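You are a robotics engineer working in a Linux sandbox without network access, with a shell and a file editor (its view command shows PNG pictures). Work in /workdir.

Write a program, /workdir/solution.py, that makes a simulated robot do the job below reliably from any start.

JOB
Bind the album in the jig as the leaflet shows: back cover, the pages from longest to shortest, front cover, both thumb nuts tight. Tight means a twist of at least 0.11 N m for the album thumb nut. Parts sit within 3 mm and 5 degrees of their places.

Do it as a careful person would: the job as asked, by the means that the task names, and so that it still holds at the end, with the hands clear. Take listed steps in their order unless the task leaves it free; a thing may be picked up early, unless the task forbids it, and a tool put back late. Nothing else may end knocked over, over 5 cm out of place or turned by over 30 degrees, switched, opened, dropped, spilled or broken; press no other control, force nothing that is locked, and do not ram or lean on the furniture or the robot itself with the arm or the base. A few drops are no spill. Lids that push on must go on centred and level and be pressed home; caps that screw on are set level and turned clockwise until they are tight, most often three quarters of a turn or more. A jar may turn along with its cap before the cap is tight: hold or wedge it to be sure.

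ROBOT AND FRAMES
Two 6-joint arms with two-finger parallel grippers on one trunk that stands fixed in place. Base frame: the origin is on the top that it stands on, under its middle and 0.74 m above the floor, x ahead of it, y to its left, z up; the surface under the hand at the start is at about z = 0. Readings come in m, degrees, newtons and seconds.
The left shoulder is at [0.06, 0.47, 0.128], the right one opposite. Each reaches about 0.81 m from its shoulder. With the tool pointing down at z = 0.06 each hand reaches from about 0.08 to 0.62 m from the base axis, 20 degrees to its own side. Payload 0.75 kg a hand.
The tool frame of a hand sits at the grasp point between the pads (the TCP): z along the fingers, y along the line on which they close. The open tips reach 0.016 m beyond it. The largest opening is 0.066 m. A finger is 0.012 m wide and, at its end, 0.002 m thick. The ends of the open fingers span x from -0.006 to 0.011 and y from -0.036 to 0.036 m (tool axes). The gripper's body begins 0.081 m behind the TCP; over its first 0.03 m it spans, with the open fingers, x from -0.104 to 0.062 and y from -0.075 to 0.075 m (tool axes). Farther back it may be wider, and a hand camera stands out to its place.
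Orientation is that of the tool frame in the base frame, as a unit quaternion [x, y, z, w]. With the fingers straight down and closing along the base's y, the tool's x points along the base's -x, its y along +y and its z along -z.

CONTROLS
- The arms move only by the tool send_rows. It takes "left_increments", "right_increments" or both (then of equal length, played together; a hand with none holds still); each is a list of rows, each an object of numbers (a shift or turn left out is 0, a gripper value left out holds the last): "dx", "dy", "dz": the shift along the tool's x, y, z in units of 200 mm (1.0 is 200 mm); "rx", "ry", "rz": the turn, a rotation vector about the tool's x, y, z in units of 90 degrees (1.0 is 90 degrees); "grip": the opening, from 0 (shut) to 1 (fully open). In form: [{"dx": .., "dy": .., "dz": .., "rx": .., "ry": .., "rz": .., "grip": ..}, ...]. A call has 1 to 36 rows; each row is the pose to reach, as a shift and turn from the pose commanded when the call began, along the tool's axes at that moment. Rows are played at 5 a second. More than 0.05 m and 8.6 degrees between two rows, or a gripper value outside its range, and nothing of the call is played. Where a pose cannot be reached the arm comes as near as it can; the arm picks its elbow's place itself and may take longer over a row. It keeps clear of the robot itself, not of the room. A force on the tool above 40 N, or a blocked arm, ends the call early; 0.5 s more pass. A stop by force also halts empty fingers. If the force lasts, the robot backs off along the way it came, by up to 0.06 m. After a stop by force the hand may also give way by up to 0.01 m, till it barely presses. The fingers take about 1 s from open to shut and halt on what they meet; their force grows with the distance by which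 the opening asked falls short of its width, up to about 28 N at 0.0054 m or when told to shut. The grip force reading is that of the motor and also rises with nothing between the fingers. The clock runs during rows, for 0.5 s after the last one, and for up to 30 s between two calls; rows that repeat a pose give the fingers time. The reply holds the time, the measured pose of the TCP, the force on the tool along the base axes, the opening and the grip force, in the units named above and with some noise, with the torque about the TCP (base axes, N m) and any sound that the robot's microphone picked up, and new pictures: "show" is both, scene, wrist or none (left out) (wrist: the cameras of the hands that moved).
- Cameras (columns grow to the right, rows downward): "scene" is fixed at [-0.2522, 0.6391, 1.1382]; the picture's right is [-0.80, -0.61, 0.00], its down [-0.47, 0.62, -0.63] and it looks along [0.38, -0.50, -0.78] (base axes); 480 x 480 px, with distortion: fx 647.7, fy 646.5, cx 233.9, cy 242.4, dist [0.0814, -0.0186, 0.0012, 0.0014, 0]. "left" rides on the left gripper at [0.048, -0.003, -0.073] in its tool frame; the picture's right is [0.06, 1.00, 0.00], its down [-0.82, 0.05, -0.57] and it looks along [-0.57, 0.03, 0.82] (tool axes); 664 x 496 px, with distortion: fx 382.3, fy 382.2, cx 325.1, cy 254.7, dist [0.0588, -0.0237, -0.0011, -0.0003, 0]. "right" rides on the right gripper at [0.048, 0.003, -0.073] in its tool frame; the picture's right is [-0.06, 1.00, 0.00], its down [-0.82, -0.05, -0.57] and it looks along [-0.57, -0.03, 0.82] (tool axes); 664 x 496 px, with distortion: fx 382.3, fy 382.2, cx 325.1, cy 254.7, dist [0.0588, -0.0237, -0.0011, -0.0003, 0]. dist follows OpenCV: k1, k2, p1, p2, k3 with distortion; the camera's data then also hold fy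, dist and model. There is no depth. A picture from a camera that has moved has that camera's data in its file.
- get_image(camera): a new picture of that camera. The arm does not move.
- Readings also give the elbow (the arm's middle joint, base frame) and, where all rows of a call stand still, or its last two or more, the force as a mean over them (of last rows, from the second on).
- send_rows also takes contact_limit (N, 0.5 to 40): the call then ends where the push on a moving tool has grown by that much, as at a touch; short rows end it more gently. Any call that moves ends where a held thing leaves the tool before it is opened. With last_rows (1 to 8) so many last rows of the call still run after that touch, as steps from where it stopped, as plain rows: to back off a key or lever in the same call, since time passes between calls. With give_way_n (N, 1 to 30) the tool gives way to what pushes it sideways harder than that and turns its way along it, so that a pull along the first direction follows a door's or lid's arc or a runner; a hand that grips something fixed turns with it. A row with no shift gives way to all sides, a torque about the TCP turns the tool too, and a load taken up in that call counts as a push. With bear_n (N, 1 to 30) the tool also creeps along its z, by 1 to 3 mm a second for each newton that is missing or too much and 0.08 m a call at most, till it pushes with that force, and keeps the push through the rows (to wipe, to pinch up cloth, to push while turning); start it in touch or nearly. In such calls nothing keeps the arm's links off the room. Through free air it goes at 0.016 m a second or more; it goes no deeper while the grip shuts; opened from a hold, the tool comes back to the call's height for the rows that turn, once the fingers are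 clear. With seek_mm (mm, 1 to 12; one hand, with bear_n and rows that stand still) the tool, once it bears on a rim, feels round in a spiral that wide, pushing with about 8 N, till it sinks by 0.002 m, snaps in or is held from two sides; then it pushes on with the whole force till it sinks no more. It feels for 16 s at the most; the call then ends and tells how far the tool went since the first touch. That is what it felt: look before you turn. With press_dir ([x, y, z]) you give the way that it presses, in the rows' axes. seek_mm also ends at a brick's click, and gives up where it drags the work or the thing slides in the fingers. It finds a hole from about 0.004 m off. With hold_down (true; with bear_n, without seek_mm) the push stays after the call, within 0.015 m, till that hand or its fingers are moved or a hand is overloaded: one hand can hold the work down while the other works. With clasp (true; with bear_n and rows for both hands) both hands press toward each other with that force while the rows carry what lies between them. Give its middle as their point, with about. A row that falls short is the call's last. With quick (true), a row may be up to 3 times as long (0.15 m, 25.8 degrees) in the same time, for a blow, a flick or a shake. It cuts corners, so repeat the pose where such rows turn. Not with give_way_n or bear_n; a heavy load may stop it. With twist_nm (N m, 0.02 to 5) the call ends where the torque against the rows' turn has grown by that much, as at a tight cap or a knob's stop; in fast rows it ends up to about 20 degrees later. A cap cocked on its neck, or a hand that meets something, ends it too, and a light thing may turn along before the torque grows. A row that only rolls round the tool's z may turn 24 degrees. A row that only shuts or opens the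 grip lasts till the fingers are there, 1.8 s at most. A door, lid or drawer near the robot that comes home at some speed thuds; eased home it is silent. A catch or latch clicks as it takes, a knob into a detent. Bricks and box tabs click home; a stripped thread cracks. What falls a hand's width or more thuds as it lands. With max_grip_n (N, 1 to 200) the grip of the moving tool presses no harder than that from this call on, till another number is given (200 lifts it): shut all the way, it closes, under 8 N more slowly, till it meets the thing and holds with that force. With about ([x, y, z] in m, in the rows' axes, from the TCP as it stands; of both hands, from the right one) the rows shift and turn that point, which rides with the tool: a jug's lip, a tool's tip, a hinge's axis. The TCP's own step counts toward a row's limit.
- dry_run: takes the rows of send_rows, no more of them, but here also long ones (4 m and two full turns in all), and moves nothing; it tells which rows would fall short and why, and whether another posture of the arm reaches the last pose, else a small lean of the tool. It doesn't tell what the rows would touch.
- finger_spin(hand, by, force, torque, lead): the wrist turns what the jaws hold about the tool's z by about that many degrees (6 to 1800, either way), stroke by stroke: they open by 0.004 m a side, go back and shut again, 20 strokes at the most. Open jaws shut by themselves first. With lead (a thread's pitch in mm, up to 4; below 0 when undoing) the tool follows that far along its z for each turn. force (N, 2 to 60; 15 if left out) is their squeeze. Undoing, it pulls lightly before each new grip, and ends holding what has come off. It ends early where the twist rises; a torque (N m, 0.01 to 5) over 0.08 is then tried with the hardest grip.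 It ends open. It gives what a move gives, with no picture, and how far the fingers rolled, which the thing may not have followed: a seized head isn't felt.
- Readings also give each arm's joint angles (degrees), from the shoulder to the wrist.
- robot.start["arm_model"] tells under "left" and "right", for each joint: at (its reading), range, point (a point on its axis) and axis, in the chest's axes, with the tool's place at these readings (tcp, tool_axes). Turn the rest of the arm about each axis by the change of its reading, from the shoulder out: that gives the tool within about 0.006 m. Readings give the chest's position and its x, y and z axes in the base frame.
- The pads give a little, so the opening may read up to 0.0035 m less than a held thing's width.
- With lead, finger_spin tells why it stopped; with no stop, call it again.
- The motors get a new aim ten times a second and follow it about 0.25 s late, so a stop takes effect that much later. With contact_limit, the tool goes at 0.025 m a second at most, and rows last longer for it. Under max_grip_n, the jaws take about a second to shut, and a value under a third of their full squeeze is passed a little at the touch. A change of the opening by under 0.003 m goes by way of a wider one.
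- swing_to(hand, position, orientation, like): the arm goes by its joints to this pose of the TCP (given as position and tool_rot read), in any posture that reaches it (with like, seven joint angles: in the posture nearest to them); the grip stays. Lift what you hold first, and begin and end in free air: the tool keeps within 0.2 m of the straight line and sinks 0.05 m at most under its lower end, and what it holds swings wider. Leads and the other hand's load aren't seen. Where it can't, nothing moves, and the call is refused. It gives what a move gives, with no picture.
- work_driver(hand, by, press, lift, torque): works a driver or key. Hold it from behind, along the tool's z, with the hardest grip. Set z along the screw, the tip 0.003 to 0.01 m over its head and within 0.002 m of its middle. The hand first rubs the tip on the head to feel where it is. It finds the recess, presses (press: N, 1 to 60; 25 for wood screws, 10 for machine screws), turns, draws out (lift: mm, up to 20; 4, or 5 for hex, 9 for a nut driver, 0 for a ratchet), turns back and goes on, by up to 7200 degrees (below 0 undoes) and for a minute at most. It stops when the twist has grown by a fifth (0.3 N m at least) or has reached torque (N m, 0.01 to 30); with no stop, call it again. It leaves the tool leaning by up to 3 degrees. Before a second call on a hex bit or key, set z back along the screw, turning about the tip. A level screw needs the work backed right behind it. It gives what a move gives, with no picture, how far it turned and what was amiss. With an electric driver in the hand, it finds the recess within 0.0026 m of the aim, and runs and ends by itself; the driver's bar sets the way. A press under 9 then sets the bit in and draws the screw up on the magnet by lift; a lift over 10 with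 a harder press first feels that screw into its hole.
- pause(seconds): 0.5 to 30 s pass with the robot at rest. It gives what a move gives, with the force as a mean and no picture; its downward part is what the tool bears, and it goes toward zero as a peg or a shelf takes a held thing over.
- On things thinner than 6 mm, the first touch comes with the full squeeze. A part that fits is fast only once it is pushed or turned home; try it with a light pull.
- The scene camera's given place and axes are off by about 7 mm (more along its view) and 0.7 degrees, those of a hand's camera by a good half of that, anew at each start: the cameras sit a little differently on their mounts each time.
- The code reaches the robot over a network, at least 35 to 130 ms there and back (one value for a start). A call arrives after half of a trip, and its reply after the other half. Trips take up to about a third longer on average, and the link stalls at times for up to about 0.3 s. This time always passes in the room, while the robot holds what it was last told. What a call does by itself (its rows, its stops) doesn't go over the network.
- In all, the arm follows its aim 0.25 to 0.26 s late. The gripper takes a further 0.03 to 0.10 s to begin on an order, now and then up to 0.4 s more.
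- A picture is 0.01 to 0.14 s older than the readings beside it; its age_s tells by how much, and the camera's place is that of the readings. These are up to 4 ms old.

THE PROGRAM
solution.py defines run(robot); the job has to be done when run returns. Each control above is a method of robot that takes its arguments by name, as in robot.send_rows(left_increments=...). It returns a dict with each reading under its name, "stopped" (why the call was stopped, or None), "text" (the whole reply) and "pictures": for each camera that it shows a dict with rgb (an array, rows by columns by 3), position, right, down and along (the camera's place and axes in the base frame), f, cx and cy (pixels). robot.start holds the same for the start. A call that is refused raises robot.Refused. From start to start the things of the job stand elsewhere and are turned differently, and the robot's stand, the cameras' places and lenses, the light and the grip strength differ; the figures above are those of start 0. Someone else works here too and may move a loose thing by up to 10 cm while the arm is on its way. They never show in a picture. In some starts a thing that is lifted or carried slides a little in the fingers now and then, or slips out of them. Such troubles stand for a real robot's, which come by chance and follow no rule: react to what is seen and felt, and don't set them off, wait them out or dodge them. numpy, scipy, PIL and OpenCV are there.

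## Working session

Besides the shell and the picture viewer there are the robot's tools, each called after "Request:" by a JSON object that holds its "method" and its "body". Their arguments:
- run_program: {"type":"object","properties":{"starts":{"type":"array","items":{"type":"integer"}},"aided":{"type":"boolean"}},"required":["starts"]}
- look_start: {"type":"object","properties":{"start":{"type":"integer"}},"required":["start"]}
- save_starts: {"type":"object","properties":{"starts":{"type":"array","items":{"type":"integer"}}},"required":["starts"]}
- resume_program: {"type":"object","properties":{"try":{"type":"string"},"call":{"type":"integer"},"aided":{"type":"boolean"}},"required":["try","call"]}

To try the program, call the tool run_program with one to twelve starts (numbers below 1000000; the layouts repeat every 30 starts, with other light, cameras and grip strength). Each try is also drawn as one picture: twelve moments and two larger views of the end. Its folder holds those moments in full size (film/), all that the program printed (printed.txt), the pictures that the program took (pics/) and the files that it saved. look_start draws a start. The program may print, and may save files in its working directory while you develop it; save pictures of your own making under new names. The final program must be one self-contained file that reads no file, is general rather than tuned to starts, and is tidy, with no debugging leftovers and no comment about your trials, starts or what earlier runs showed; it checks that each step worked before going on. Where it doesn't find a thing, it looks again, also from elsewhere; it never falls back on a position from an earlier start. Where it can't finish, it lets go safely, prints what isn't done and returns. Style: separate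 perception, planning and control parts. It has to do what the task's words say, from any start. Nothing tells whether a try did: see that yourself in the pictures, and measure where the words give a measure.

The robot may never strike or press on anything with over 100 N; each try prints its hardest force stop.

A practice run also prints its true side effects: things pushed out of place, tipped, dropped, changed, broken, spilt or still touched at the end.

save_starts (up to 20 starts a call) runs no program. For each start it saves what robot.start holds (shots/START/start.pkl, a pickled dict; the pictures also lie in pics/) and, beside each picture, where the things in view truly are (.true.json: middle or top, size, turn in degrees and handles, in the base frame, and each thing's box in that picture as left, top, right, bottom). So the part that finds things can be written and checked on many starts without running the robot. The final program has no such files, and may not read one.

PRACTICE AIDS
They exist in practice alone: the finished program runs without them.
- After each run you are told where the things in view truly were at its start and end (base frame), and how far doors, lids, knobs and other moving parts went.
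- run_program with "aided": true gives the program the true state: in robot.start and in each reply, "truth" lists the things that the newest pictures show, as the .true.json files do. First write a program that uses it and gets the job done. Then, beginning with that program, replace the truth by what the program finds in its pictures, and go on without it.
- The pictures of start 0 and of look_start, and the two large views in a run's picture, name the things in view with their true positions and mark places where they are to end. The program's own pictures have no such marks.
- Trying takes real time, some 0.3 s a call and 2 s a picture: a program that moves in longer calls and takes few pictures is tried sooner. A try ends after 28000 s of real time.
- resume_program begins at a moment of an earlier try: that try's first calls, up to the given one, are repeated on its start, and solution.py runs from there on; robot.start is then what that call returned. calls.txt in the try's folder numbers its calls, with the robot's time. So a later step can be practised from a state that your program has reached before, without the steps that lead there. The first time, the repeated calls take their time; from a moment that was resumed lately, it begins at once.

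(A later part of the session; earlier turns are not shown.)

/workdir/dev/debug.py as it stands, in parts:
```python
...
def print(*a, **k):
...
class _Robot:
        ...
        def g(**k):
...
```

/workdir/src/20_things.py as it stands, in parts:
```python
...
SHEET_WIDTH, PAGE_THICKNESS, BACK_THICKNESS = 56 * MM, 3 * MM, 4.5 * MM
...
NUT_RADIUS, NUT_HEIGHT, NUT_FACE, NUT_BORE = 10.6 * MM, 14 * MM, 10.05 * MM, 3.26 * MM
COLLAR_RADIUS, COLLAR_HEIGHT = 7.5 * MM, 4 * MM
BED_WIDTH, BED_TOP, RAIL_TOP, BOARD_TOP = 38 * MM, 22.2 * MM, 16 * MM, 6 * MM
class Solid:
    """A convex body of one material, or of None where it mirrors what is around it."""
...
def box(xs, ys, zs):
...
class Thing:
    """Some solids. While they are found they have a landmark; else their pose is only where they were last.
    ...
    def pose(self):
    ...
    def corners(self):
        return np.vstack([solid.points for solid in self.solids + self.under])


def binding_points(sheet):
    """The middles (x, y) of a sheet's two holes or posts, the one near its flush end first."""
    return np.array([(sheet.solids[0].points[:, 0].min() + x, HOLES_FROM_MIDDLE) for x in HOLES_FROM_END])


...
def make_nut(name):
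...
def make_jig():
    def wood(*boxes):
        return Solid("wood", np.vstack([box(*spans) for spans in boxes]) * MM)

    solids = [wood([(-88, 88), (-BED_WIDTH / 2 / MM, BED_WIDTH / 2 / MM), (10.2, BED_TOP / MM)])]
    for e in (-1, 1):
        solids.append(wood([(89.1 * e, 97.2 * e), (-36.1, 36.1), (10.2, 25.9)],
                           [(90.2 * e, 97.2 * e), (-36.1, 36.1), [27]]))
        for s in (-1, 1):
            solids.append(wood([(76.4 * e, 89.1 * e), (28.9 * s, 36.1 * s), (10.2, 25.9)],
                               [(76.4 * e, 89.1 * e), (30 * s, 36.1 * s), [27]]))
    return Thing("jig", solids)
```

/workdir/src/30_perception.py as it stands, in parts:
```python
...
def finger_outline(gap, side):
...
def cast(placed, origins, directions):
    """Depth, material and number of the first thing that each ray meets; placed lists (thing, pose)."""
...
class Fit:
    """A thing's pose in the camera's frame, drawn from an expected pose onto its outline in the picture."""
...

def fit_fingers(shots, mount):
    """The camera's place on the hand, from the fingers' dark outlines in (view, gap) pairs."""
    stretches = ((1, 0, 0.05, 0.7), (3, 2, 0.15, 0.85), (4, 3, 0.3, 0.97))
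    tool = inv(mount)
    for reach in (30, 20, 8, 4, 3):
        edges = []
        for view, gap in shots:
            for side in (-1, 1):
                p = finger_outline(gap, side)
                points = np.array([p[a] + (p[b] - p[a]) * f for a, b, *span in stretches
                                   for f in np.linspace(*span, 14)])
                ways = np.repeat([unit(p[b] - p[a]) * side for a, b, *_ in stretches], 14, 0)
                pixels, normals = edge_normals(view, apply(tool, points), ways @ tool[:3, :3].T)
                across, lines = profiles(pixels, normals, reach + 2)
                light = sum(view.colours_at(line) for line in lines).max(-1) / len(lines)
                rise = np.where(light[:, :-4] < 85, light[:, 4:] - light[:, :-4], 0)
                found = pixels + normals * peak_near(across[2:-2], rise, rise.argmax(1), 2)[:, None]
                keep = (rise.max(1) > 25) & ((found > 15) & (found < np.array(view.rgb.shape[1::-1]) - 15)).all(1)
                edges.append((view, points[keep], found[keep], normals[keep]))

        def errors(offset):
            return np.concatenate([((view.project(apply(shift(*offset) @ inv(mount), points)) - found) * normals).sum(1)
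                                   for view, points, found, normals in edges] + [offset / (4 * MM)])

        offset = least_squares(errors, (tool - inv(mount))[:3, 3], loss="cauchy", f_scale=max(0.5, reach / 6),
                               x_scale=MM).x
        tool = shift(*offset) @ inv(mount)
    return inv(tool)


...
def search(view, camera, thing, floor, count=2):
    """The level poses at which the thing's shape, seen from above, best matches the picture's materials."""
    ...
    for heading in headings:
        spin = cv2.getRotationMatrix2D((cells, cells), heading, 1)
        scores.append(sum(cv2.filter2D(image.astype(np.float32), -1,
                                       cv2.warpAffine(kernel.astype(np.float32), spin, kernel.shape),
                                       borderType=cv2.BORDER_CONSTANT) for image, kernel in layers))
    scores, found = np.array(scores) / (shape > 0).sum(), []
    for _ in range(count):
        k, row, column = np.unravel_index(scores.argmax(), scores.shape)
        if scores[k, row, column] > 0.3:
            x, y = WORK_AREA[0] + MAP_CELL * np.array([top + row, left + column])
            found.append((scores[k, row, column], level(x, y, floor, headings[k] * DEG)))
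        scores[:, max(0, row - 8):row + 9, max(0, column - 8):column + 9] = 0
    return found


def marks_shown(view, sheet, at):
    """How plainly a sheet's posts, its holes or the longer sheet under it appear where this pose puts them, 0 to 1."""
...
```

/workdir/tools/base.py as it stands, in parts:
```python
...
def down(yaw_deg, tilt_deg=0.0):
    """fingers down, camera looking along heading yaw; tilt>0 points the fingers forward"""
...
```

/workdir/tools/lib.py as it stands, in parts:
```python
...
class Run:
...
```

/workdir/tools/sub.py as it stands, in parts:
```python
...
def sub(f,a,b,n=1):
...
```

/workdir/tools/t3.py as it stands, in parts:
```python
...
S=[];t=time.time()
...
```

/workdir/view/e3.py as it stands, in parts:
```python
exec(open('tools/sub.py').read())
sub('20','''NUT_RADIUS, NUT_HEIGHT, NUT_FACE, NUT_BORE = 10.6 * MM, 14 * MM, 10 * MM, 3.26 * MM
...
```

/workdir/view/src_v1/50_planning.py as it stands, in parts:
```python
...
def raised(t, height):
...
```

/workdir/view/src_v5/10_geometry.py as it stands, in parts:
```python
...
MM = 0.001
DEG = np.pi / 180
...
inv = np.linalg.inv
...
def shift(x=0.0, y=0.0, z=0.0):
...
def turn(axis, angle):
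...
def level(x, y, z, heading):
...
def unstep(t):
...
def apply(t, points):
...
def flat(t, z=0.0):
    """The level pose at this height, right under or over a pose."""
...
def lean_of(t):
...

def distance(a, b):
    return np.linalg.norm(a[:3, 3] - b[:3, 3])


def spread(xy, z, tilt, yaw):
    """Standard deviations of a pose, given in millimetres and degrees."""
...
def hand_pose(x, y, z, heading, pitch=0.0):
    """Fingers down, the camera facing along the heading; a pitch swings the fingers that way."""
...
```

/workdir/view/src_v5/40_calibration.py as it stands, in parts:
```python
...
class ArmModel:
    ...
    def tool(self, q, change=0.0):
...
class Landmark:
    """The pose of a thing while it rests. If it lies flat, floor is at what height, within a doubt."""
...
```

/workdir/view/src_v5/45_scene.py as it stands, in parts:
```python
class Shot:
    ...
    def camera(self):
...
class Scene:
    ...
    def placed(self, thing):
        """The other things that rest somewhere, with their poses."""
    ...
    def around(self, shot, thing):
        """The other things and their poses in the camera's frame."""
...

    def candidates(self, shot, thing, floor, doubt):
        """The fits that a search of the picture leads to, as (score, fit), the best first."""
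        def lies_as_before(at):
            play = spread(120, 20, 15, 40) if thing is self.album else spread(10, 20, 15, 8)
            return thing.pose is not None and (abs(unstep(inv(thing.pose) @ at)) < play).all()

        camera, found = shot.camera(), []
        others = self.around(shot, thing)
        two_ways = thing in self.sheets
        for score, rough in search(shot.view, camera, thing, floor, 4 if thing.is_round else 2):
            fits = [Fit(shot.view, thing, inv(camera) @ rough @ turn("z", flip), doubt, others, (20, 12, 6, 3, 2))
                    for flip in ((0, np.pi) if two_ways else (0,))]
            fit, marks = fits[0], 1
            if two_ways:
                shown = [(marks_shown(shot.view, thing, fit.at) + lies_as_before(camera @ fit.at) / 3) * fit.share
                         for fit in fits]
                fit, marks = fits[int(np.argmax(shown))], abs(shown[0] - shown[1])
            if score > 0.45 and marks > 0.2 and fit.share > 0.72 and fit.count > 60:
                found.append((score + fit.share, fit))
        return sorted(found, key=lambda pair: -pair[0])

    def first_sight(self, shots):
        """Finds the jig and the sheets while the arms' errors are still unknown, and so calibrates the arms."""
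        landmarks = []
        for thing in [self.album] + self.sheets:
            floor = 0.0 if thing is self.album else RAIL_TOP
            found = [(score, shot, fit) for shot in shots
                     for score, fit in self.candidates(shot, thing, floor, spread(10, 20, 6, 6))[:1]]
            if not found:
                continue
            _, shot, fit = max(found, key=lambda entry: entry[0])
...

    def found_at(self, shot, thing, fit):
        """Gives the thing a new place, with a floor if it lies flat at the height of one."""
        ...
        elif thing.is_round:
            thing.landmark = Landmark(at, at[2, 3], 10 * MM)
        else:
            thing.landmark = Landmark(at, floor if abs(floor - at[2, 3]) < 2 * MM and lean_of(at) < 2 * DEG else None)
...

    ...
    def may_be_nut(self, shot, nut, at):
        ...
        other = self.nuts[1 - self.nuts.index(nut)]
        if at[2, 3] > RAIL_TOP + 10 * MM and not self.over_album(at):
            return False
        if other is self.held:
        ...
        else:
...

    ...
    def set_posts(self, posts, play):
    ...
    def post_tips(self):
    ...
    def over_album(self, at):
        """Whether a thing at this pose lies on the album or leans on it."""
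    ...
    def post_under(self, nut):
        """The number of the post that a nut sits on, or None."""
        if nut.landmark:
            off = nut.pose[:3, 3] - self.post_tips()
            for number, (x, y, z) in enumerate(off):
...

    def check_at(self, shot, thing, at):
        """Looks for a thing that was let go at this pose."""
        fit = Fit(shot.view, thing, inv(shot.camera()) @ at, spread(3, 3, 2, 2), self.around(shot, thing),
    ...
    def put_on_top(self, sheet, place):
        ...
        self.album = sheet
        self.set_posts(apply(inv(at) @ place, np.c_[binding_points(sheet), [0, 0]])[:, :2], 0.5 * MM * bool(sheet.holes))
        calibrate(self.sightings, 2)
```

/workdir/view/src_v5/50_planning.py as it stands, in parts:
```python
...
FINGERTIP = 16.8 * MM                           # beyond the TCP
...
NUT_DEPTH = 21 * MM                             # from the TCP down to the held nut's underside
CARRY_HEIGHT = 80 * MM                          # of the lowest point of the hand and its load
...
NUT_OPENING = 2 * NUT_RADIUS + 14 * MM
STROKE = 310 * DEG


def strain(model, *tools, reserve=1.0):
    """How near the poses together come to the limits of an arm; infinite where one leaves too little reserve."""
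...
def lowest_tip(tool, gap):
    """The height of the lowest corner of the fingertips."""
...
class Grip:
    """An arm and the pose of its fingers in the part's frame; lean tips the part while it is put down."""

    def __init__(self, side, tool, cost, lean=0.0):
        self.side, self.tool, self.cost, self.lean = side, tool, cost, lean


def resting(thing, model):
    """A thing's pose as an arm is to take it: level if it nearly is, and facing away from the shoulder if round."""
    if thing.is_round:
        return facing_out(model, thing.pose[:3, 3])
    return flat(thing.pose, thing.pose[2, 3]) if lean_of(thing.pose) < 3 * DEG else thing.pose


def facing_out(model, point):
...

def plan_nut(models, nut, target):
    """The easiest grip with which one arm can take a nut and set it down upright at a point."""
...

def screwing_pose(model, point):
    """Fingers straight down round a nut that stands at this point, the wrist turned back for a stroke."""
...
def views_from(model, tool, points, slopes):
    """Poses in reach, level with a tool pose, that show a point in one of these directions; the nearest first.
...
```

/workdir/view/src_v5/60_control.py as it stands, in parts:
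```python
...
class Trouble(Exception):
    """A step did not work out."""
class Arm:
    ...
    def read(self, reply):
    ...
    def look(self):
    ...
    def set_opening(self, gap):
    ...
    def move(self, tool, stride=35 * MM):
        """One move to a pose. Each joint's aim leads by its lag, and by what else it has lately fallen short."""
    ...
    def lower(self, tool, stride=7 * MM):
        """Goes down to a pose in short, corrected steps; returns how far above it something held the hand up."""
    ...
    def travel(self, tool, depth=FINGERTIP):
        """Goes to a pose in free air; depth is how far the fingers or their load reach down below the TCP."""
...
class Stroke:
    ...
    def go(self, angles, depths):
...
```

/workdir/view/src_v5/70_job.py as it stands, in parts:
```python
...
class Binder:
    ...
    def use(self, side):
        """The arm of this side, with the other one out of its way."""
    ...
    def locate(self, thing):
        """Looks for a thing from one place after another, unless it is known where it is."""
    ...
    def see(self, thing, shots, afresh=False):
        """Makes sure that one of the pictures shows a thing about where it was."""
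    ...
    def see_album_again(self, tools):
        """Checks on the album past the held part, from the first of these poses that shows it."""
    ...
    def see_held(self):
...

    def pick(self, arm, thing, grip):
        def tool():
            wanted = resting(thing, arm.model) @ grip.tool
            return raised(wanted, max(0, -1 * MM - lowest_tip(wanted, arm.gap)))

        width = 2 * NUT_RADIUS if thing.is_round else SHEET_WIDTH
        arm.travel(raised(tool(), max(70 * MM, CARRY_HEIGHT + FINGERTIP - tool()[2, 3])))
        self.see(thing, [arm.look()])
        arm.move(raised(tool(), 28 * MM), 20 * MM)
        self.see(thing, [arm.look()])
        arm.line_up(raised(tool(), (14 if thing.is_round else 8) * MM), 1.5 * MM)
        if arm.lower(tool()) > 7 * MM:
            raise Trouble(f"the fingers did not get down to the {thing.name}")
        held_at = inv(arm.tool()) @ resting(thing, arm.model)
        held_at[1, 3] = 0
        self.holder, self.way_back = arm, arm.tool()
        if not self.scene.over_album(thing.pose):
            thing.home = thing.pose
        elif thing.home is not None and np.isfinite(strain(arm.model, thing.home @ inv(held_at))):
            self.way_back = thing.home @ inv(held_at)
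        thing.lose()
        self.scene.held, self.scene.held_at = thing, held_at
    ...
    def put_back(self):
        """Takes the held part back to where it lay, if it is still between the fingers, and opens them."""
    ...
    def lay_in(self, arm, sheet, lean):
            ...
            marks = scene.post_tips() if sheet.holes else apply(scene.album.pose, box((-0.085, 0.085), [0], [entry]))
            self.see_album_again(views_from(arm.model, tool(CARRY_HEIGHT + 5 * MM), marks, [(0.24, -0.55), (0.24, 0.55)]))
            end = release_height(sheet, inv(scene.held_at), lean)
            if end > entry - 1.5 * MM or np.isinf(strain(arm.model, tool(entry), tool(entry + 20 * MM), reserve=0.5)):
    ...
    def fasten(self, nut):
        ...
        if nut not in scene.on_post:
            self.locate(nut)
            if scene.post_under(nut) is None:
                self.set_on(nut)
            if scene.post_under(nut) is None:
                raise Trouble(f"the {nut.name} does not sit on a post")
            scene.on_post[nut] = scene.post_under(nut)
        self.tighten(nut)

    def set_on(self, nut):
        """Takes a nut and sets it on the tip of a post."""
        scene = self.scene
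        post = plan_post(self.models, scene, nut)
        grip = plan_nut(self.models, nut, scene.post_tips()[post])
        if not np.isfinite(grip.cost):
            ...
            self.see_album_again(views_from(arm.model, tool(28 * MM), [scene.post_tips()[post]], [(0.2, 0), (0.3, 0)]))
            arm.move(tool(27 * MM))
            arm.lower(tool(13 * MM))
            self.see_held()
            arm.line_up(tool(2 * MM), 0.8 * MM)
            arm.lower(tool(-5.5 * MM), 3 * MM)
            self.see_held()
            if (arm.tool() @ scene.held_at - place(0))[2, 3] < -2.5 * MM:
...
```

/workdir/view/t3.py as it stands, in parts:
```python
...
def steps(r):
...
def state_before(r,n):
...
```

View /workdir/view/m.png

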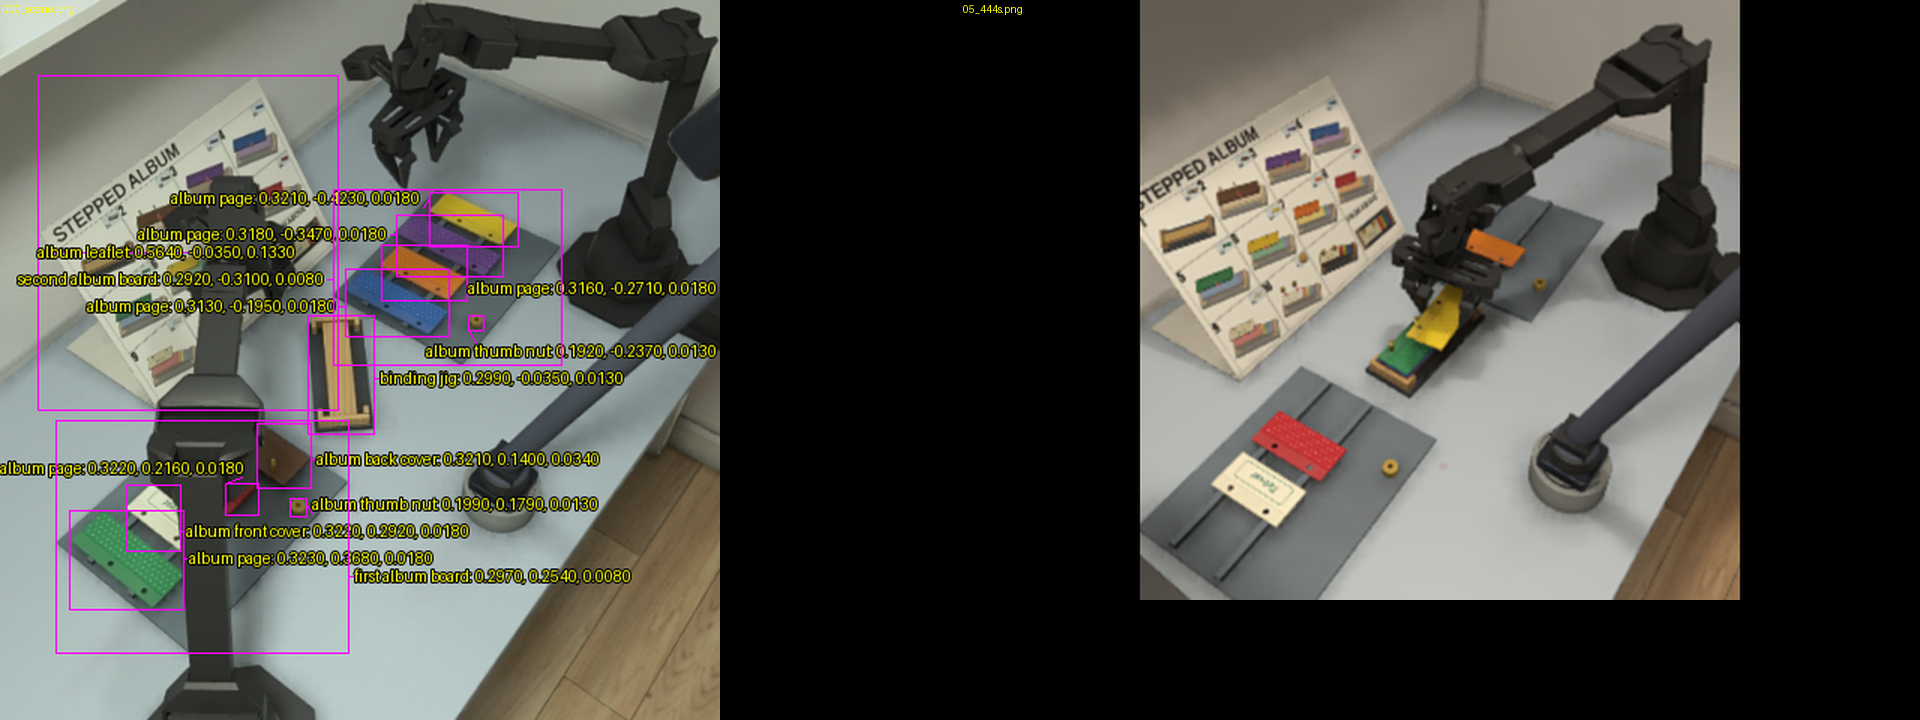

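```bash
cd /workdir && cat > view/e4.py <<'E'
exec(open('tools/sub.py').read())
# ---- perception
sub('30','''def fit_fingers(shots, mount):
''','''def fit_nut(view, nut, upright, doubt, others):
    """The best fit of a nut that lies about where it would stand in this pose: upright, upside down or on its side."""
    def fit(at, doubt):
        return Fit(view, nut, upright @ at, doubt, others, (20, 12, 6, 3, 2))

    lying = shift(z=NUT_RADIUS) @ turn("z", np.arange(8) * 45 * DEG) @ turn("y", np.pi / 2) @ shift(z=-NUT_HEIGHT / 2)
    fits = [fit(np.eye(4), doubt)]
    if np.linalg.norm(upright[:3, 3]) < 300 * MM:
        fits.append(fit(shift(z=NUT_HEIGHT) @ turn("y", np.pi), doubt))
        fits += [fit(at, np.r_[doubt[2::-1], np.array([20, 2, 1]) * DEG]) for at in lying]
    return max(fits, key=lambda one: one.share + one.count / 200 + 0.1 * (one is fits[0]))


def fit_fingers(shots, mount):
''')
sub('20','''        return np.vstack([solid.points for solid in self.solids + self.under])
''','''        return np.vstack([solid.points for solid in self.solids + self.under])

    def ground(self):
        """The level pose right under its middle, at the height of its lowest corner."""
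        corners = apply(self.pose, self.corners())
        return level(*corners.mean(0)[:2], corners[:, 2].min(), 0)
''')
sub('10','''def distance(a, b):
''','''def is_upright(t):
    return t[2, 2] > np.cos(45 * DEG)


def distance(a, b):
''')
sub('20','''    return Thing("jig", solids)
''','''    jig = Thing("jig", solids)
    jig.under = [Solid("grey", np.array(box((-100, 100), (-42, 42), (0, 10))) * MM)]
    return jig
''')
s=open('src/45_scene.py').read()
a=s.index('    def candidates('); b=s.index('    def first_sight(')
s=s[:a]+'''    def candidates(self, shot, thing, floor, doubt):
        """The fits that a search of the picture leads to, as (score, fit), the best first."""
        others, found = self.around(shot, thing), []
        for score, rough in search(shot.view, shot.camera(), thing, floor, 4 if thing.is_round else 2):
            rough = inv(shot.camera()) @ rough
            if thing.is_round:
                fit = fit_nut(shot.view, thing, rough, doubt, others)
                plain = fit.count > (60 if lean_of(shot.camera() @ fit.at) < 45 * DEG else 40)
            else:
                fit, marks = self.fit_either_way(shot, thing, rough, doubt, others)
                plain = fit.count > 60 and marks > 0.2
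            if plain and fit.share > 0.72:
                found.append((score + fit.share, fit))
        return sorted(found, key=lambda pair: -pair[0])

    def fit_either_way(self, shot, thing, rough, doubt, others):
        """Fits a long thing this or the other way round; also tells how plainly it lies that way."""
        def lies_as_before(at):
            play = spread(120, 20, 15, 40) if thing is self.album else spread(10, 20, 15, 8)
            return thing.pose is not None and (abs(unstep(inv(thing.pose) @ shot.camera() @ at)) < play).all()

        fits = [Fit(shot.view, thing, rough @ turn("z", flip), doubt, others, (20, 12, 6, 3, 2))
                for flip in ((0, np.pi) if thing in self.sheets else (0,))]
        if len(fits) == 1:
            return fits[0], 1.0
        shown = [(marks_shown(shot.view, thing, fit.at) + lies_as_before(fit.at) / 3) * fit.share for fit in fits]
        return fits[int(np.argmax(shown))], abs(shown[0] - shown[1])

'''+s[b:]
open('src/45_scene.py','w').write(s)
sub('30','if scores[k, row, column] > 0.3:','if scores[k, row, column] > 0.45:')
sub('45','''            thing.landmark = Landmark(at, at[2, 3], 10 * MM)
''','''            thing.landmark = Landmark(at, at[2, 3] if lean_of(at) < 45 * DEG else None, 10 * MM)
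''')
sub('45','''        if at[2, 3] > RAIL_TOP + 10 * MM and not self.over_album(at):
''','''        if apply(at, nut.corners())[:, 2].min() > RAIL_TOP + 10 * MM and not self.over_album(at):
''')
sub('45','''        if nut.landmark:
            off =''','''        if nut.landmark and is_upright(nut.pose):
            off =''')
sub('45','''    def check_at(self, shot, thing, at):
''','''    def check_attitude(self, shot, nut):
        """Whether a close picture confirms which way up a nut lies; if not, the nut gets its new pose."""
        fit = fit_nut(shot.view, nut, inv(shot.camera()) @ nut.ground(), spread(3, 3, 1, 1), self.around(shot, nut))
        if fit.share < 0.72 or is_upright(inv(nut.pose) @ shot.camera() @ fit.at):
            return True
        self.found_at(shot, nut, fit)
        return False

    def check_at(self, shot, thing, at):
''')
sub('45','''        self.set_posts(apply(inv(at) @ place, np.c_[binding_points(sheet), [0, 0]])[:, :2], 0.5 * MM * bool(sheet.holes))
''','''        posts = apply(inv(at) @ place, np.c_[binding_points(sheet), [0, 0]])
        self.set_posts(posts[:, :2], 0.5 * MM if sheet.holes else 0)
''')
# ---- planning
sub('50','''    """An arm and the pose of its fingers in the part's frame; lean tips the part while it is put down."""

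    def __init__(self, side, tool, cost, lean=0.0):
        self.side, self.tool, self.cost, self.lean = side, tool, cost, lean


def resting(thing, model):
    """A thing's pose as an arm is to take it: level if it nearly is, and facing away from the shoulder if round."""
    if thing.is_round:
        return facing_out(model, thing.pose[:3, 3])
    return flat(thing.pose, thing.pose[2, 3]) if lean_of(thing.pose) < 3 * DEG else thing.pose
''','''    """An arm and the pose of its fingers in the part's frame.

    A sheet is tipped by the lean while it is put down. A nut that stands on a face is taken with the swing."""

    def __init__(self, side, tool, cost, lean=0.0, swing=0.0):
        self.side, self.tool, self.cost, self.lean, self.swing = side, tool, cost, lean, swing


def resting(thing, model, swing=0.0):
    """A thing's pose as an arm is to take it: level if it nearly is, a nut swung round from facing out."""
    at = thing.pose
    if not thing.is_round:
        return flat(at, at[2, 3]) if lean_of(at) < 3 * DEG else at
    if lean_of(at) > 45 * DEG:
        return level(*at[:3, 3], np.arctan2(at[1, 2], at[0, 2])) @ turn("y", np.pi / 2)
    return facing_out(model, at[:3, 3]) @ turn("z", swing) @ turn("y", 0 if is_upright(at) else np.pi)
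''')
s=open('src/50_planning.py').read()
a=s.index('def plan_nut('); b=s.index('def screwing_pose(')
s=s[:a]+'''def crowding(models, scene, nut, tools):
    """Infinite where a hand that is open for a nut would touch other things, a board's rails or the robot; else 0."""
    fingers = np.vstack([finger_outline(NUT_OPENING, side) for side in (-1, 1)])
    body = np.array(box(np.linspace(-104, 62, 5), np.linspace(-75, 75, 5), [-81]) + [(70, 0, -65)]) * MM
    points = np.vstack([fingers, body]) @ np.swapaxes(tools[..., :3, :3], -1, -2) + tools[..., None, :3, 3]
    tops = 1 - cast(scene.placed(nut), points * (1, 1, 0) + (0, 0, 1), np.array([0, 0, -1.0]))[0]
    tops[..., len(fingers):] = np.maximum(tops[..., len(fingers):], RAIL_TOP)
    for foot, radius in [(np.zeros(3), 50 * MM)] + [(model.kinematics.shoulder, 90 * MM) for model in models.values()]:
        tops[np.linalg.norm((points - foot)[..., :2], axis=-1) < radius] = np.inf
    return np.where((points[..., 2] > tops + 2 * MM).all(-1), 0, np.inf)


def picking_costs(models, scene, nut, side, tools):
    """For each grip on a nut, the cost of taking it from the best side, and the swing to that side."""
    starts = np.array([resting(nut, models[side], swing) for swing in SWINGS])[:, None] @ tools
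    costs = strain(models[side], starts, starts @ shift(z=-80 * MM)) + crowding(models, scene, nut, starts)
    costs += (SWINGS[:, None] / (45 * DEG)) ** 2
    return costs.min(0), SWINGS[costs.argmin(0)]


def plan_nut(models, scene, nut, target):
    """The easiest grip with which one arm can take an upright nut and set it down at a point."""
    pitches = np.arange(-15, 31, 5) * DEG
    tools = np.array([hand_pose(0, 0, NUT_DEPTH - FINGERTIP + lead / 2, 0, pitch) @ shift(x=-lead, z=-FINGERTIP)
                      for pitch, lead in zip(pitches, 8 * MM * np.maximum(0, np.sin(pitches)))])
    grips = []
    for side, model in models.items():
        costs, swings = picking_costs(models, scene, nut, side, tools)
        ends = facing_out(model, target) @ tools
        costs += strain(model, ends, raised(ends, CARRY_HEIGHT - target[2])) + (pitches / (15 * DEG)) ** 2
        grips.append(Grip(side, tools[costs.argmin()], costs.min(), swing=swings[costs.argmin()]))
    return min(grips, key=lambda grip: grip.cost)


def plan_righting(models, scene, nut):
    """The easiest grip that turns a toppled nut by a quarter towards upright, and the hand's pose to let it go.

    The hand pitches from one side to the other; the nut falls the last bit by itself."""
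    tilt, shorts = (np.pi / 2, (10, 20, 30)) if lean_of(nut.pose) > 45 * DEG else (np.pi, (5, 10, 15))
    head = shift(z=(COLLAR_HEIGHT + NUT_HEIGHT) / 2)
    flip, pitch = np.array(list(product((0, np.pi), np.arange(-40, 46, 5) * DEG))).T
    tools = head @ turn("y", -tilt) @ turn("z", flip) @ turn("y", np.pi - pitch) @ shift(-2 * MM, 0, -13.5 * MM)
    spots = [nut.ground()] + ([] if nut.home is None else [flat(nut.home, nut.home[2, 3])])
    plans = []
    for side, model in models.items():
        taking, swings = picking_costs(models, scene, nut, side, tools)
        for spot, short in product(spots, np.array(shorts) * DEG):
            places = raised(spot, 11.5 * MM) @ turn("z", SWINGS) @ turn("y", tilt - np.pi / 2 + short) @ inv(head)
            ends = places[:, None] @ tools
            costs = taking + strain(model, ends, raised(ends, 70 * MM)) + (pitch / (30 * DEG)) ** 2
            costs += (np.arccos(-ends[..., 2, 2]) / (30 * DEG)) ** 2 + (short / (15 * DEG)) ** 2
            costs += (spot is not spots[-1]) * (np.inf if scene.over_album(spot) else 2)
            costs[np.isfinite(costs)] += crowding(models, scene, nut, ends[np.isfinite(costs)])
            k, j = np.unravel_index(costs.argmin(), costs.shape)
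            plans.append((Grip(side, tools[j], costs[k, j], swing=swings[j]), ends[k, j]))
    return min(plans, key=lambda plan: plan[0].cost)


def plan_post(models, scene, nut):
    """The number of the free post that suits a nut best, while the other nut gets the other one."""
    tips = scene.post_tips()
    free = [k for k in (0, 1) if k not in scene.on_post.values()]
    others = [other for other in scene.nuts if other is not nut and other.landmark and len(free) == 2]
    return min(free, key=lambda k: sum(min(plan_nut(models, scene, one, tips[post]).cost, 100)
                                       for one, post in zip([nut] + others, (k, 1 - k))))


'''+s[b:]
open('src/50_planning.py','w').write(s)
sub('50','''STROKE = 310 * DEG
''','''SWINGS = np.arange(-4, 4) * 45 * DEG
STROKE = 310 * DEG
''')
# ---- job
sub('70','''            wanted = resting(thing, arm.model) @ grip.tool
            return raised(wanted, max(0, -1 * MM - lowest_tip(wanted, arm.gap)))

        width = 2 * NUT_RADIUS if thing.is_round else SHEET_WIDTH
        arm.travel(raised(tool(), max(70 * MM, CARRY_HEIGHT + FINGERTIP - tool()[2, 3])))
        self.see(thing, [arm.look()])
        arm.move(raised(tool(), 28 * MM), 20 * MM)
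        self.see(thing, [arm.look()])
''','''            wanted = resting(thing, arm.model, grip.swing) @ grip.tool
            floor = thing.ground()[2, 3] if thing.is_round else 0.0
            return raised(wanted, max(0, floor - 1 * MM - lowest_tip(wanted, arm.gap)))

        def above(height):
            return tool() @ shift(z=height / tool()[2, 2]) if thing.is_round else raised(tool(), height)

        width = 2 * NUT_RADIUS if thing.is_round else SHEET_WIDTH
        arm.travel(above(max(70 * MM, CARRY_HEIGHT + FINGERTIP - tool()[2, 3])))
        self.see(thing, [arm.look()])
        arm.move(above(28 * MM), 20 * MM)
        shot = arm.look()
        self.see(thing, [shot])
        if thing.is_round:
            if not self.scene.check_attitude(shot, thing):
                raise Trouble(f"the {thing.name} lies another way up than it seemed")
            arm.set_opening(NUT_OPENING)
''')
sub('70','''        held_at = inv(arm.tool()) @ resting(thing, arm.model)
''','''        held_at = inv(arm.tool()) @ resting(thing, arm.model, grip.swing)
''')
sub('70','''        if not self.scene.over_album(thing.pose):
            thing.home = thing.pose
        elif thing.home is not None and np.isfinite(strain(arm.model, thing.home @ inv(held_at))):
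            self.way_back = thing.home @ inv(held_at)
''','''        if is_upright(thing.pose) and not self.scene.over_album(thing.pose):
            thing.home = resting(thing, arm.model, grip.swing)
        elif thing.home is not None and np.isfinite(strain(arm.model, thing.home @ inv(held_at))):
            self.way_back = thing.home @ inv(held_at)
''')
sub('70','''            self.locate(nut)
            if scene.post_under(nut) is None:
                self.set_on(nut)
''','''            self.locate(nut)
            for _ in range(2):
                if not is_upright(nut.pose):
                    self.turn_up(nut)
            if not is_upright(nut.pose):
                raise Trouble(f"the {nut.name} does not stand upright")
            if scene.post_under(nut) is None:
                self.set_on(nut)
''')
sub('70','''    def set_on(self, nut):
''','''    def turn_up(self, nut):
        """Turns a toppled nut by a quarter: from its head onto its side, or from its side onto its collar."""
        grip, end = plan_righting(self.models, self.scene, nut)
        if np.isinf(grip.cost):
            raise Trouble(f"no arm can turn the {nut.name} upright")
        self.pick(self.use(grip.side), nut, grip, end)
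        self.put_back()
        self.locate(nut)

    def set_on(self, nut):
''')
sub('70','plan_nut(self.models, nut, scene','plan_nut(self.models, scene, nut, scene')
sub('70','''    def pick(self, arm, thing, grip):
''','''    def pick(self, arm, thing, grip, way_back=None):
        """Takes a thing up. Unless told otherwise, it would be put back at its home."""
''')
sub('70','''        self.holder, self.way_back = arm, arm.tool()
        if is_upright(thing.pose) and not self.scene.over_album(thing.pose):
''','''        self.holder, self.way_back = arm, arm.tool()
        if way_back is not None:
            self.way_back = way_back
        elif not self.scene.over_album(thing.pose):
''')
sub('70','''            self.see_album_again(views_from(arm.model, tool(CARRY_HEIGHT + 5 * MM), marks, [(0.24, -0.55), (0.24, 0.55)]))
''','''            beside = [(0.24, -0.55), (0.24, 0.55)]
            self.see_album_again(views_from(arm.model, tool(CARRY_HEIGHT + 5 * MM), marks, beside))
''')
sub('70','''            arm.move(tool(27 * MM))
            arm.lower(tool(13 * MM))
            self.see_held()
''','''            arm.move(tool(27 * MM))
            arm.lower(tool(13 * MM))
            self.see_held()
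            if lean_of(grip.tool @ scene.held_at) > 7 * DEG:
                raise Trouble(f"the {nut.name} lies askew in the fingers")
''')
E
python3 view/e4.py; awk 'length>120{print FILENAME": "FNR}' src/*.py; cat > view/t9.py <<'E'
exec(open('view/t3.py').read().split("if __name__")[0])
U=spread(1,1,1,1)
def desc(t): return 'pos %s head %.0f pitch %.0f'%(t[:3,3]/MM,np.arctan2(-t[1,0],-t[0,0])/DEG,-np.arcsin(t[2,0])/DEG)
for tag in '81 82 71 84 75'.split():
    r=Run('033_start'+tag); S=[s for s in steps(r) if 'first thumb' in s[2]][0]; b,_=state_before(r,S[1]+1); sc=b.scene
    for nut in sc.nuts:
        if nut.pose is None: continue
        new=make_nut('x'); nut.solids,nut.holes=new.solids,new.holes
        P=nut.pose.copy(); nut.home=P; t=time.time(); g=plan_nut(b.models,sc,nut,sc.post_tips()[0]); print(tag,'upright',g.side,'%.1f'%g.cost,g.swing/DEG,desc(g.tool),'%.1fs'%(time.time()-t))
        for h in (0,60,120,180,240,300,None):
            at=flat(P,0.006)@(shift(z=NUT_HEIGHT)@turn('y',np.pi) if h is None else shift(z=NUT_RADIUS)@turn('z',h*DEG)@turn('y',np.pi/2)@shift(z=-0.007))
            nut.landmark=Landmark(at); t=time.time(); g,e=plan_righting(b.models,sc,nut)
            s=resting(nut,b.models[g.side],g.swing)@g.tool
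            print('   ',h,g.side,'%.1f'%g.cost,'|',desc(s),'|',desc(e),'tilt %.0f'%(np.arccos((e@inv(g.tool))[2,2])/DEG),'%.1fs'%(time.time()-t))
        nut.landmark=Landmark(P)
E
python3 view/t9.py
```

```text
81 upright left 0.1 0.0 pos [-0.77  0.   21.35] head -0 pitch 5 0.0s
    0 left 4.0 | pos [202.76 130.34  28.23] head -179 pitch 40 | pos [203.82 130.35  25.49] head 1 pitch -40 tilt 10 0.4s
    60 left 4.0 | pos [198.07 138.2   28.23] head -119 pitch 40 | pos [203.82 130.35  25.49] head 1 pitch -40 tilt 10 0.4s
    120 left 4.0 | pos [188.93 138.07  28.23] head -59 pitch 40 | pos [203.82 130.35  25.49] head 1 pitch -40 tilt 10 0.3s
    180 left 4.0 | pos [184.47 130.08  28.23] head 1 pitch 40 | pos [203.82 130.35  25.49] head 1 pitch -40 tilt 10 0.4s
    240 right 4.0 | pos [189.15 122.23  28.23] head 61 pitch 40 | pos [186.49 122.89  25.49] head -134 pitch -40 tilt 10 0.4s
    300 right 4.0 | pos [198.3  122.36  28.23] head 121 pitch 40 | pos [186.49 122.89  25.49] head -134 pitch -40 tilt 10 0.5s
    None left 4.3 | pos [196.71 122.32  21.69] head -69 pitch -30 | pos [201.74 130.33  27.39] head -179 pitch 45 tilt 105 0.6s
82 upright right 0.0 0.0 pos [-0.  0. 21.] head -0 pitch 0 0.1s
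    0 right 4.0 | pos [ 165.04 -267.27   25.66] head 30 pitch -40 | pos [ 147.54 -271.42   32.4 ] head -15 pitch 40 tilt 10 0.6s
    60 right 4.0 | pos [ 154.5  -261.1    25.66] head 90 pitch -40 | pos [ 147.54 -271.42   32.4 ] head -15 pitch 40 tilt 10 0.6s
    120 right 4.0 | pos [ 143.89 -267.14   25.66] head 150 pitch -40 | pos [ 147.54 -271.42   32.4 ] head -15 pitch 40 tilt 10 0.7s
    180 right 4.6 | pos [ 148.33 -276.78   29.29] head 30 pitch 30 | pos [ 163.3  -268.25   29.83] head 30 pitch -40 tilt 20 0.5s
    240 right 4.5 | pos [ 154.38 -282.45   28.23] head 90 pitch 40 | pos [ 163.3  -268.25   29.83] head 30 pitch -40 tilt 10 0.6s
    300 right 4.0 | pos [ 162.32 -277.93   28.23] head 150 pitch 40 | pos [ 163.3  -268.25   29.83] head 30 pitch -40 tilt 10 0.7s
    None right 4.1 | pos [ 158.48 -264.85   20.91] head 64 pitch -35 | pos [ 162.27 -275.46   31.73] head 165 pitch 45 tilt 100 0.6s
82 upright left 0.0 0.0 pos [-0.  0. 21.] head -0 pitch 0 0.1s
    0 left 4.0 | pos [136.93 141.88  28.23] head 172 pitch 40 | pos [137.99 141.74  26.87] head -8 pitch -40 tilt 10 0.8s
    60 left 4.0 | pos [133.45 150.34  28.23] head -128 pitch 40 | pos [137.99 141.74  26.87] head -8 pitch -40 tilt 10 0.8s
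    120 left 4.0 | pos [124.39 151.55  28.23] head -68 pitch 40 | pos [137.99 141.74  26.87] head -8 pitch -40 tilt 10 0.8s
    180 left 4.0 | pos [118.8  144.31  28.23] head -8 pitch 40 | pos [137.99 141.74  26.87] head -8 pitch -40 tilt 10 0.7s
    240 right 4.0 | pos [122.28 135.85  28.23] head 52 pitch 40 | pos [134.07 134.98  26.87] head -53 pitch -40 tilt 10 0.6s
    300 right 4.0 | pos [131.35 134.64  28.23] head 112 pitch 40 | pos [134.07 134.98  26.87] head -53 pitch -40 tilt 10 0.6s
    None left 4.1 | pos [129.77 133.91  20.91] head -78 pitch -35 | pos [135.93 142.02  28.77] head 172 pitch 45 tilt 100 0.8s
71 upright right 0.0 0.0 pos [-0.  0. 21.] head -0 pitch 0 0.1s
    0 right 4.1 | pos [ 284.7  -287.36   26.51] head 29 pitch -35 | pos [ 270.79 -285.89   31.  ] head -61 pitch 45 tilt 10 0.6s
    60 right 4.0 | pos [ 274.9  -280.76   25.66] head 89 pitch -40 | pos [ 271.27 -286.75   31.67] head -61 pitch 40 tilt 10 0.8s
    120 right 4.0 | pos [ 266.91 -288.32   28.23] head -31 pitch 40 | pos [ 277.52 -283.13   29.1 ] head 74 pitch -40 tilt 10 0.8s
    180 right 4.2 | pos [ 264.89 -298.57   26.51] head -151 pitch -35 | pos [ 270.79 -285.89   31.  ] head -61 pitch 45 tilt 10 0.6s
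    240 right 4.0 | pos [ 274.71 -302.11   28.23] head 89 pitch 40 | pos [ 277.52 -283.13   29.1 ] head 74 pitch -40 tilt 10 0.8s
    300 right 4.0 | pos [ 285.31 -299.16   25.66] head -31 pitch -40 | pos [ 271.27 -286.75   31.67] head -61 pitch 40 tilt 10 0.8s
    None right 4.1 | pos [ 282.04 -287.     20.91] head 39 pitch -35 | pos [ 270.79 -285.89   31.  ] head -61 pitch 45 tilt 100 0.7s
71 upright left 0.1 0.0 pos [-0.77  0.   21.35] head -0 pitch 5 0.1s
    0 left 4.1 | pos [276.05 142.31  26.51] head -10 pitch -35 | pos [271.46 148.92  28.71] head -145 pitch 45 tilt 10 0.8s
    60 left 4.0 | pos [270.66 151.26  28.23] head -130 pitch 40 | pos [274.9  142.51  26.81] head -10 pitch -40 tilt 10 0.7s
    120 left 4.0 | pos [261.65 152.79  28.23] head -70 pitch 40 | pos [274.9  142.51  26.81] head -10 pitch -40 tilt 10 0.5s
    180 left 4.0 | pos [255.81 145.75  28.23] head -10 pitch 40 | pos [274.9  142.51  26.81] head -10 pitch -40 tilt 10 0.5s
    240 left 4.0 | pos [259.   137.17  28.23] head 50 pitch 40 | pos [274.9  142.51  26.81] head -10 pitch -40 tilt 10 0.6s
    300 right 4.0 | pos [269.08 132.77  25.66] head -70 pitch -40 | pos [263.64 137.17  29.38] head 80 pitch 40 tilt 10 0.5s
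    None left 4.3 | pos [269.35 137.04  21.69] head -58 pitch -30 | pos [271.46 148.92  28.71] head -145 pitch 45 tilt 105 0.7s
84 upright right 0.3 0.0 pos [-0.77  0.   21.35] head -0 pitch 5 0.1s
    0 right 4.0 | pos [ 159.17 -179.9    28.23] head 177 pitch 40 | pos [ 160.24 -179.96   28.36] head -3 pitch -40 tilt 10 0.7s
    60 right 4.1 | pos [ 156.28 -169.86   26.51] head 57 pitch -35 | pos [ 158.16 -179.84   30.27] head 177 pitch 45 tilt 10 0.7s
    120 left 4.0 | pos [ 144.55 -168.48   25.66] head 117 pitch -40 | pos [ 150.45 -172.25   30.93] head -93 pitch 40 tilt 10 0.7s
    180 right 4.0 | pos [ 140.91 -178.86   28.23] head -3 pitch 40 | pos [ 160.24 -179.96   28.36] head -3 pitch -40 tilt 10 0.7s
    240 right 4.1 | pos [ 145.03 -187.03   28.23] head 57 pitch 40 | pos [ 160.24 -179.96   28.36] head -3 pitch -40 tilt 10 0.7s
    300 right 4.0 | pos [ 154.16 -187.55   28.23] head 117 pitch 40 | pos [ 160.24 -179.96   28.36] head -3 pitch -40 tilt 10 0.8s
    None right 4.1 | pos [ 152.82 -170.42   20.91] head 73 pitch -35 | pos [ 158.16 -179.84   30.27] head 177 pitch 45 tilt 100 0.7s
84 upright left 0.0 0.0 pos [-0.  0. 21.] head -0 pitch 0 0.1s
    0 left 4.0 | pos [182.58 188.6   28.23] head -148 pitch 40 | pos [183.48 189.16  27.15] head 32 pitch -40 tilt 10 0.7s
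    60 left 4.0 | pos [174.54 192.96  28.23] head -88 pitch 40 | pos [183.48 189.16  27.15] head 32 pitch -40 tilt 10 0.7s
    120 left 4.0 | pos [166.74 188.18  28.23] head -28 pitch 40 | pos [183.48 189.16  27.15] head 32 pitch -40 tilt 10 0.7s
    180 left 4.0 | pos [166.98 179.04  28.23] head 32 pitch 40 | pos [183.48 189.16  27.15] head 32 pitch -40 tilt 10 0.8s
    240 left 4.7 | pos [175.03 174.31  27.99] head -88 pitch -25 | pos [181.71 188.07  29.05] head -148 pitch 45 tilt 20 0.6s
    300 left 4.3 | pos [182.82 179.46  28.23] head 152 pitch 40 | pos [183.48 189.16  27.15] head 32 pitch -40 tilt 10 0.7s
    None left 5.2 | pos [172.38 178.21  23.21] head 67 pitch 35 | pos [183.48 189.16  27.15] head 32 pitch -40 tilt 105 0.6s
75 upright right 0.1 0.0 pos [-0.77  0.   21.35] head -0 pitch 5 0.1s
    0 right 4.0 | pos [ 243.05 -279.3    25.66] head 14 pitch -40 | pos [ 225.09 -278.44   28.78] head -31 pitch 40 tilt 10 0.7s
    60 right 4.1 | pos [ 234.41 -271.25   26.51] head 74 pitch -35 | pos [ 224.25 -277.92   28.11] head -31 pitch 45 tilt 10 0.6s
    120 right 4.0 | pos [ 224.88 -275.54   28.23] head -46 pitch 40 | pos [ 241.11 -279.77   26.21] head 14 pitch -40 tilt 10 0.7s
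    180 right 4.1 | pos [ 222.29 -284.31   28.23] head 14 pitch 40 | pos [ 241.11 -279.77   26.21] head 14 pitch -40 tilt 10 0.7s
    240 right 4.2 | pos [ 227.96 -293.08   26.51] head -106 pitch -35 | pos [ 224.25 -277.92   28.11] head -31 pitch 45 tilt 10 0.7s
    300 right 4.0 | pos [ 237.49 -288.79   28.23] head 134 pitch 40 | pos [ 241.11 -279.77   26.21] head 14 pitch -40 tilt 10 0.6s
    None right 4.3 | pos [ 236.9  -275.89   21.69] head 48 pitch -30 | pos [ 224.25 -277.92   28.11] head -31 pitch 45 tilt 105 0.5s
75 upright left 0.5 0.0 pos [-1.55  0.   21.68] head -0 pitch 10 0.1s
    0 left 4.0 | pos [225.28 153.53  25.66] head -18 pitch -40 | pos [220.04 160.54  29.46] head -153 pitch 40 tilt 10 0.5s
    60 left 4.0 | pos [220.47 163.42  28.23] head -138 pitch 40 | pos [223.38 154.14  26.89] head -18 pitch -40 tilt 10 0.5s
    120 left 4.0 | pos [211.77 166.24  28.23] head -78 pitch 40 | pos [223.38 154.14  26.89] head -18 pitch -40 tilt 10 0.6s
    180 left 4.0 | pos [204.97 160.12  28.23] head -18 pitch 40 | pos [223.38 154.14  26.89] head -18 pitch -40 tilt 10 0.6s
    240 left 4.0 | pos [206.87 151.18  28.23] head 42 pitch 40 | pos [223.38 154.14  26.89] head -18 pitch -40 tilt 10 0.8s
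    300 right 4.0 | pos [216.21 145.36  25.66] head -78 pitch -40 | pos [211.46 150.5   29.46] head 72 pitch 40 tilt 10 0.6s
    None left 4.1 | pos [217.8  148.88  20.91] head -64 pitch -35 | pos [220.92 160.99  28.79] head -153 pitch 45 tilt 100 0.6s
```

```bash
cd /workdir && ls && cat build.sh && wc -l src/*.py && ls runs | tail -20
```

```text
__pycache__
build.sh
dev
pics
runs
shots
solution.py
src
start0
tools
view
#!/bin/bash
# build.sh [final] | [resume RUN CALL] [extra files]
cd /workdir
if [ "$1" = final ]; then cat src/*.py > solution.py
elif [ "$1" = resume ]; then
  python3 -c "import base64,zlib;print('\n_CALL=$3\n_STATE=%r'%base64.b64encode(zlib.compress(open('runs/$2/state_%04d.pkl'%$3,'rb').read())))" > view/state.py
  shift 3; cat src/*.py view/state.py "$@" dev/debug.py > solution.py
else cat src/*.py "$@" dev/debug.py > solution.py; fi
python3 -m py_compile solution.py && wc -l solution.py
  132 src/10_geometry.py
  124 src/20_things.py
  358 src/30_perception.py
   93 src/40_calibration.py
  239 src/45_scene.py
  245 src/50_planning.py
  223 src/60_control.py
  394 src/70_job.py
 1808 total
032_start65
032_start66
032_start67
032_start68
032_start69
032_start70
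032_start78
032_start86
033_start71
033_start72
033_start73
033_start74
033_start75
033_start76
033_start77
033_start80
033_start81
033_start82
033_start83
033_start84
```

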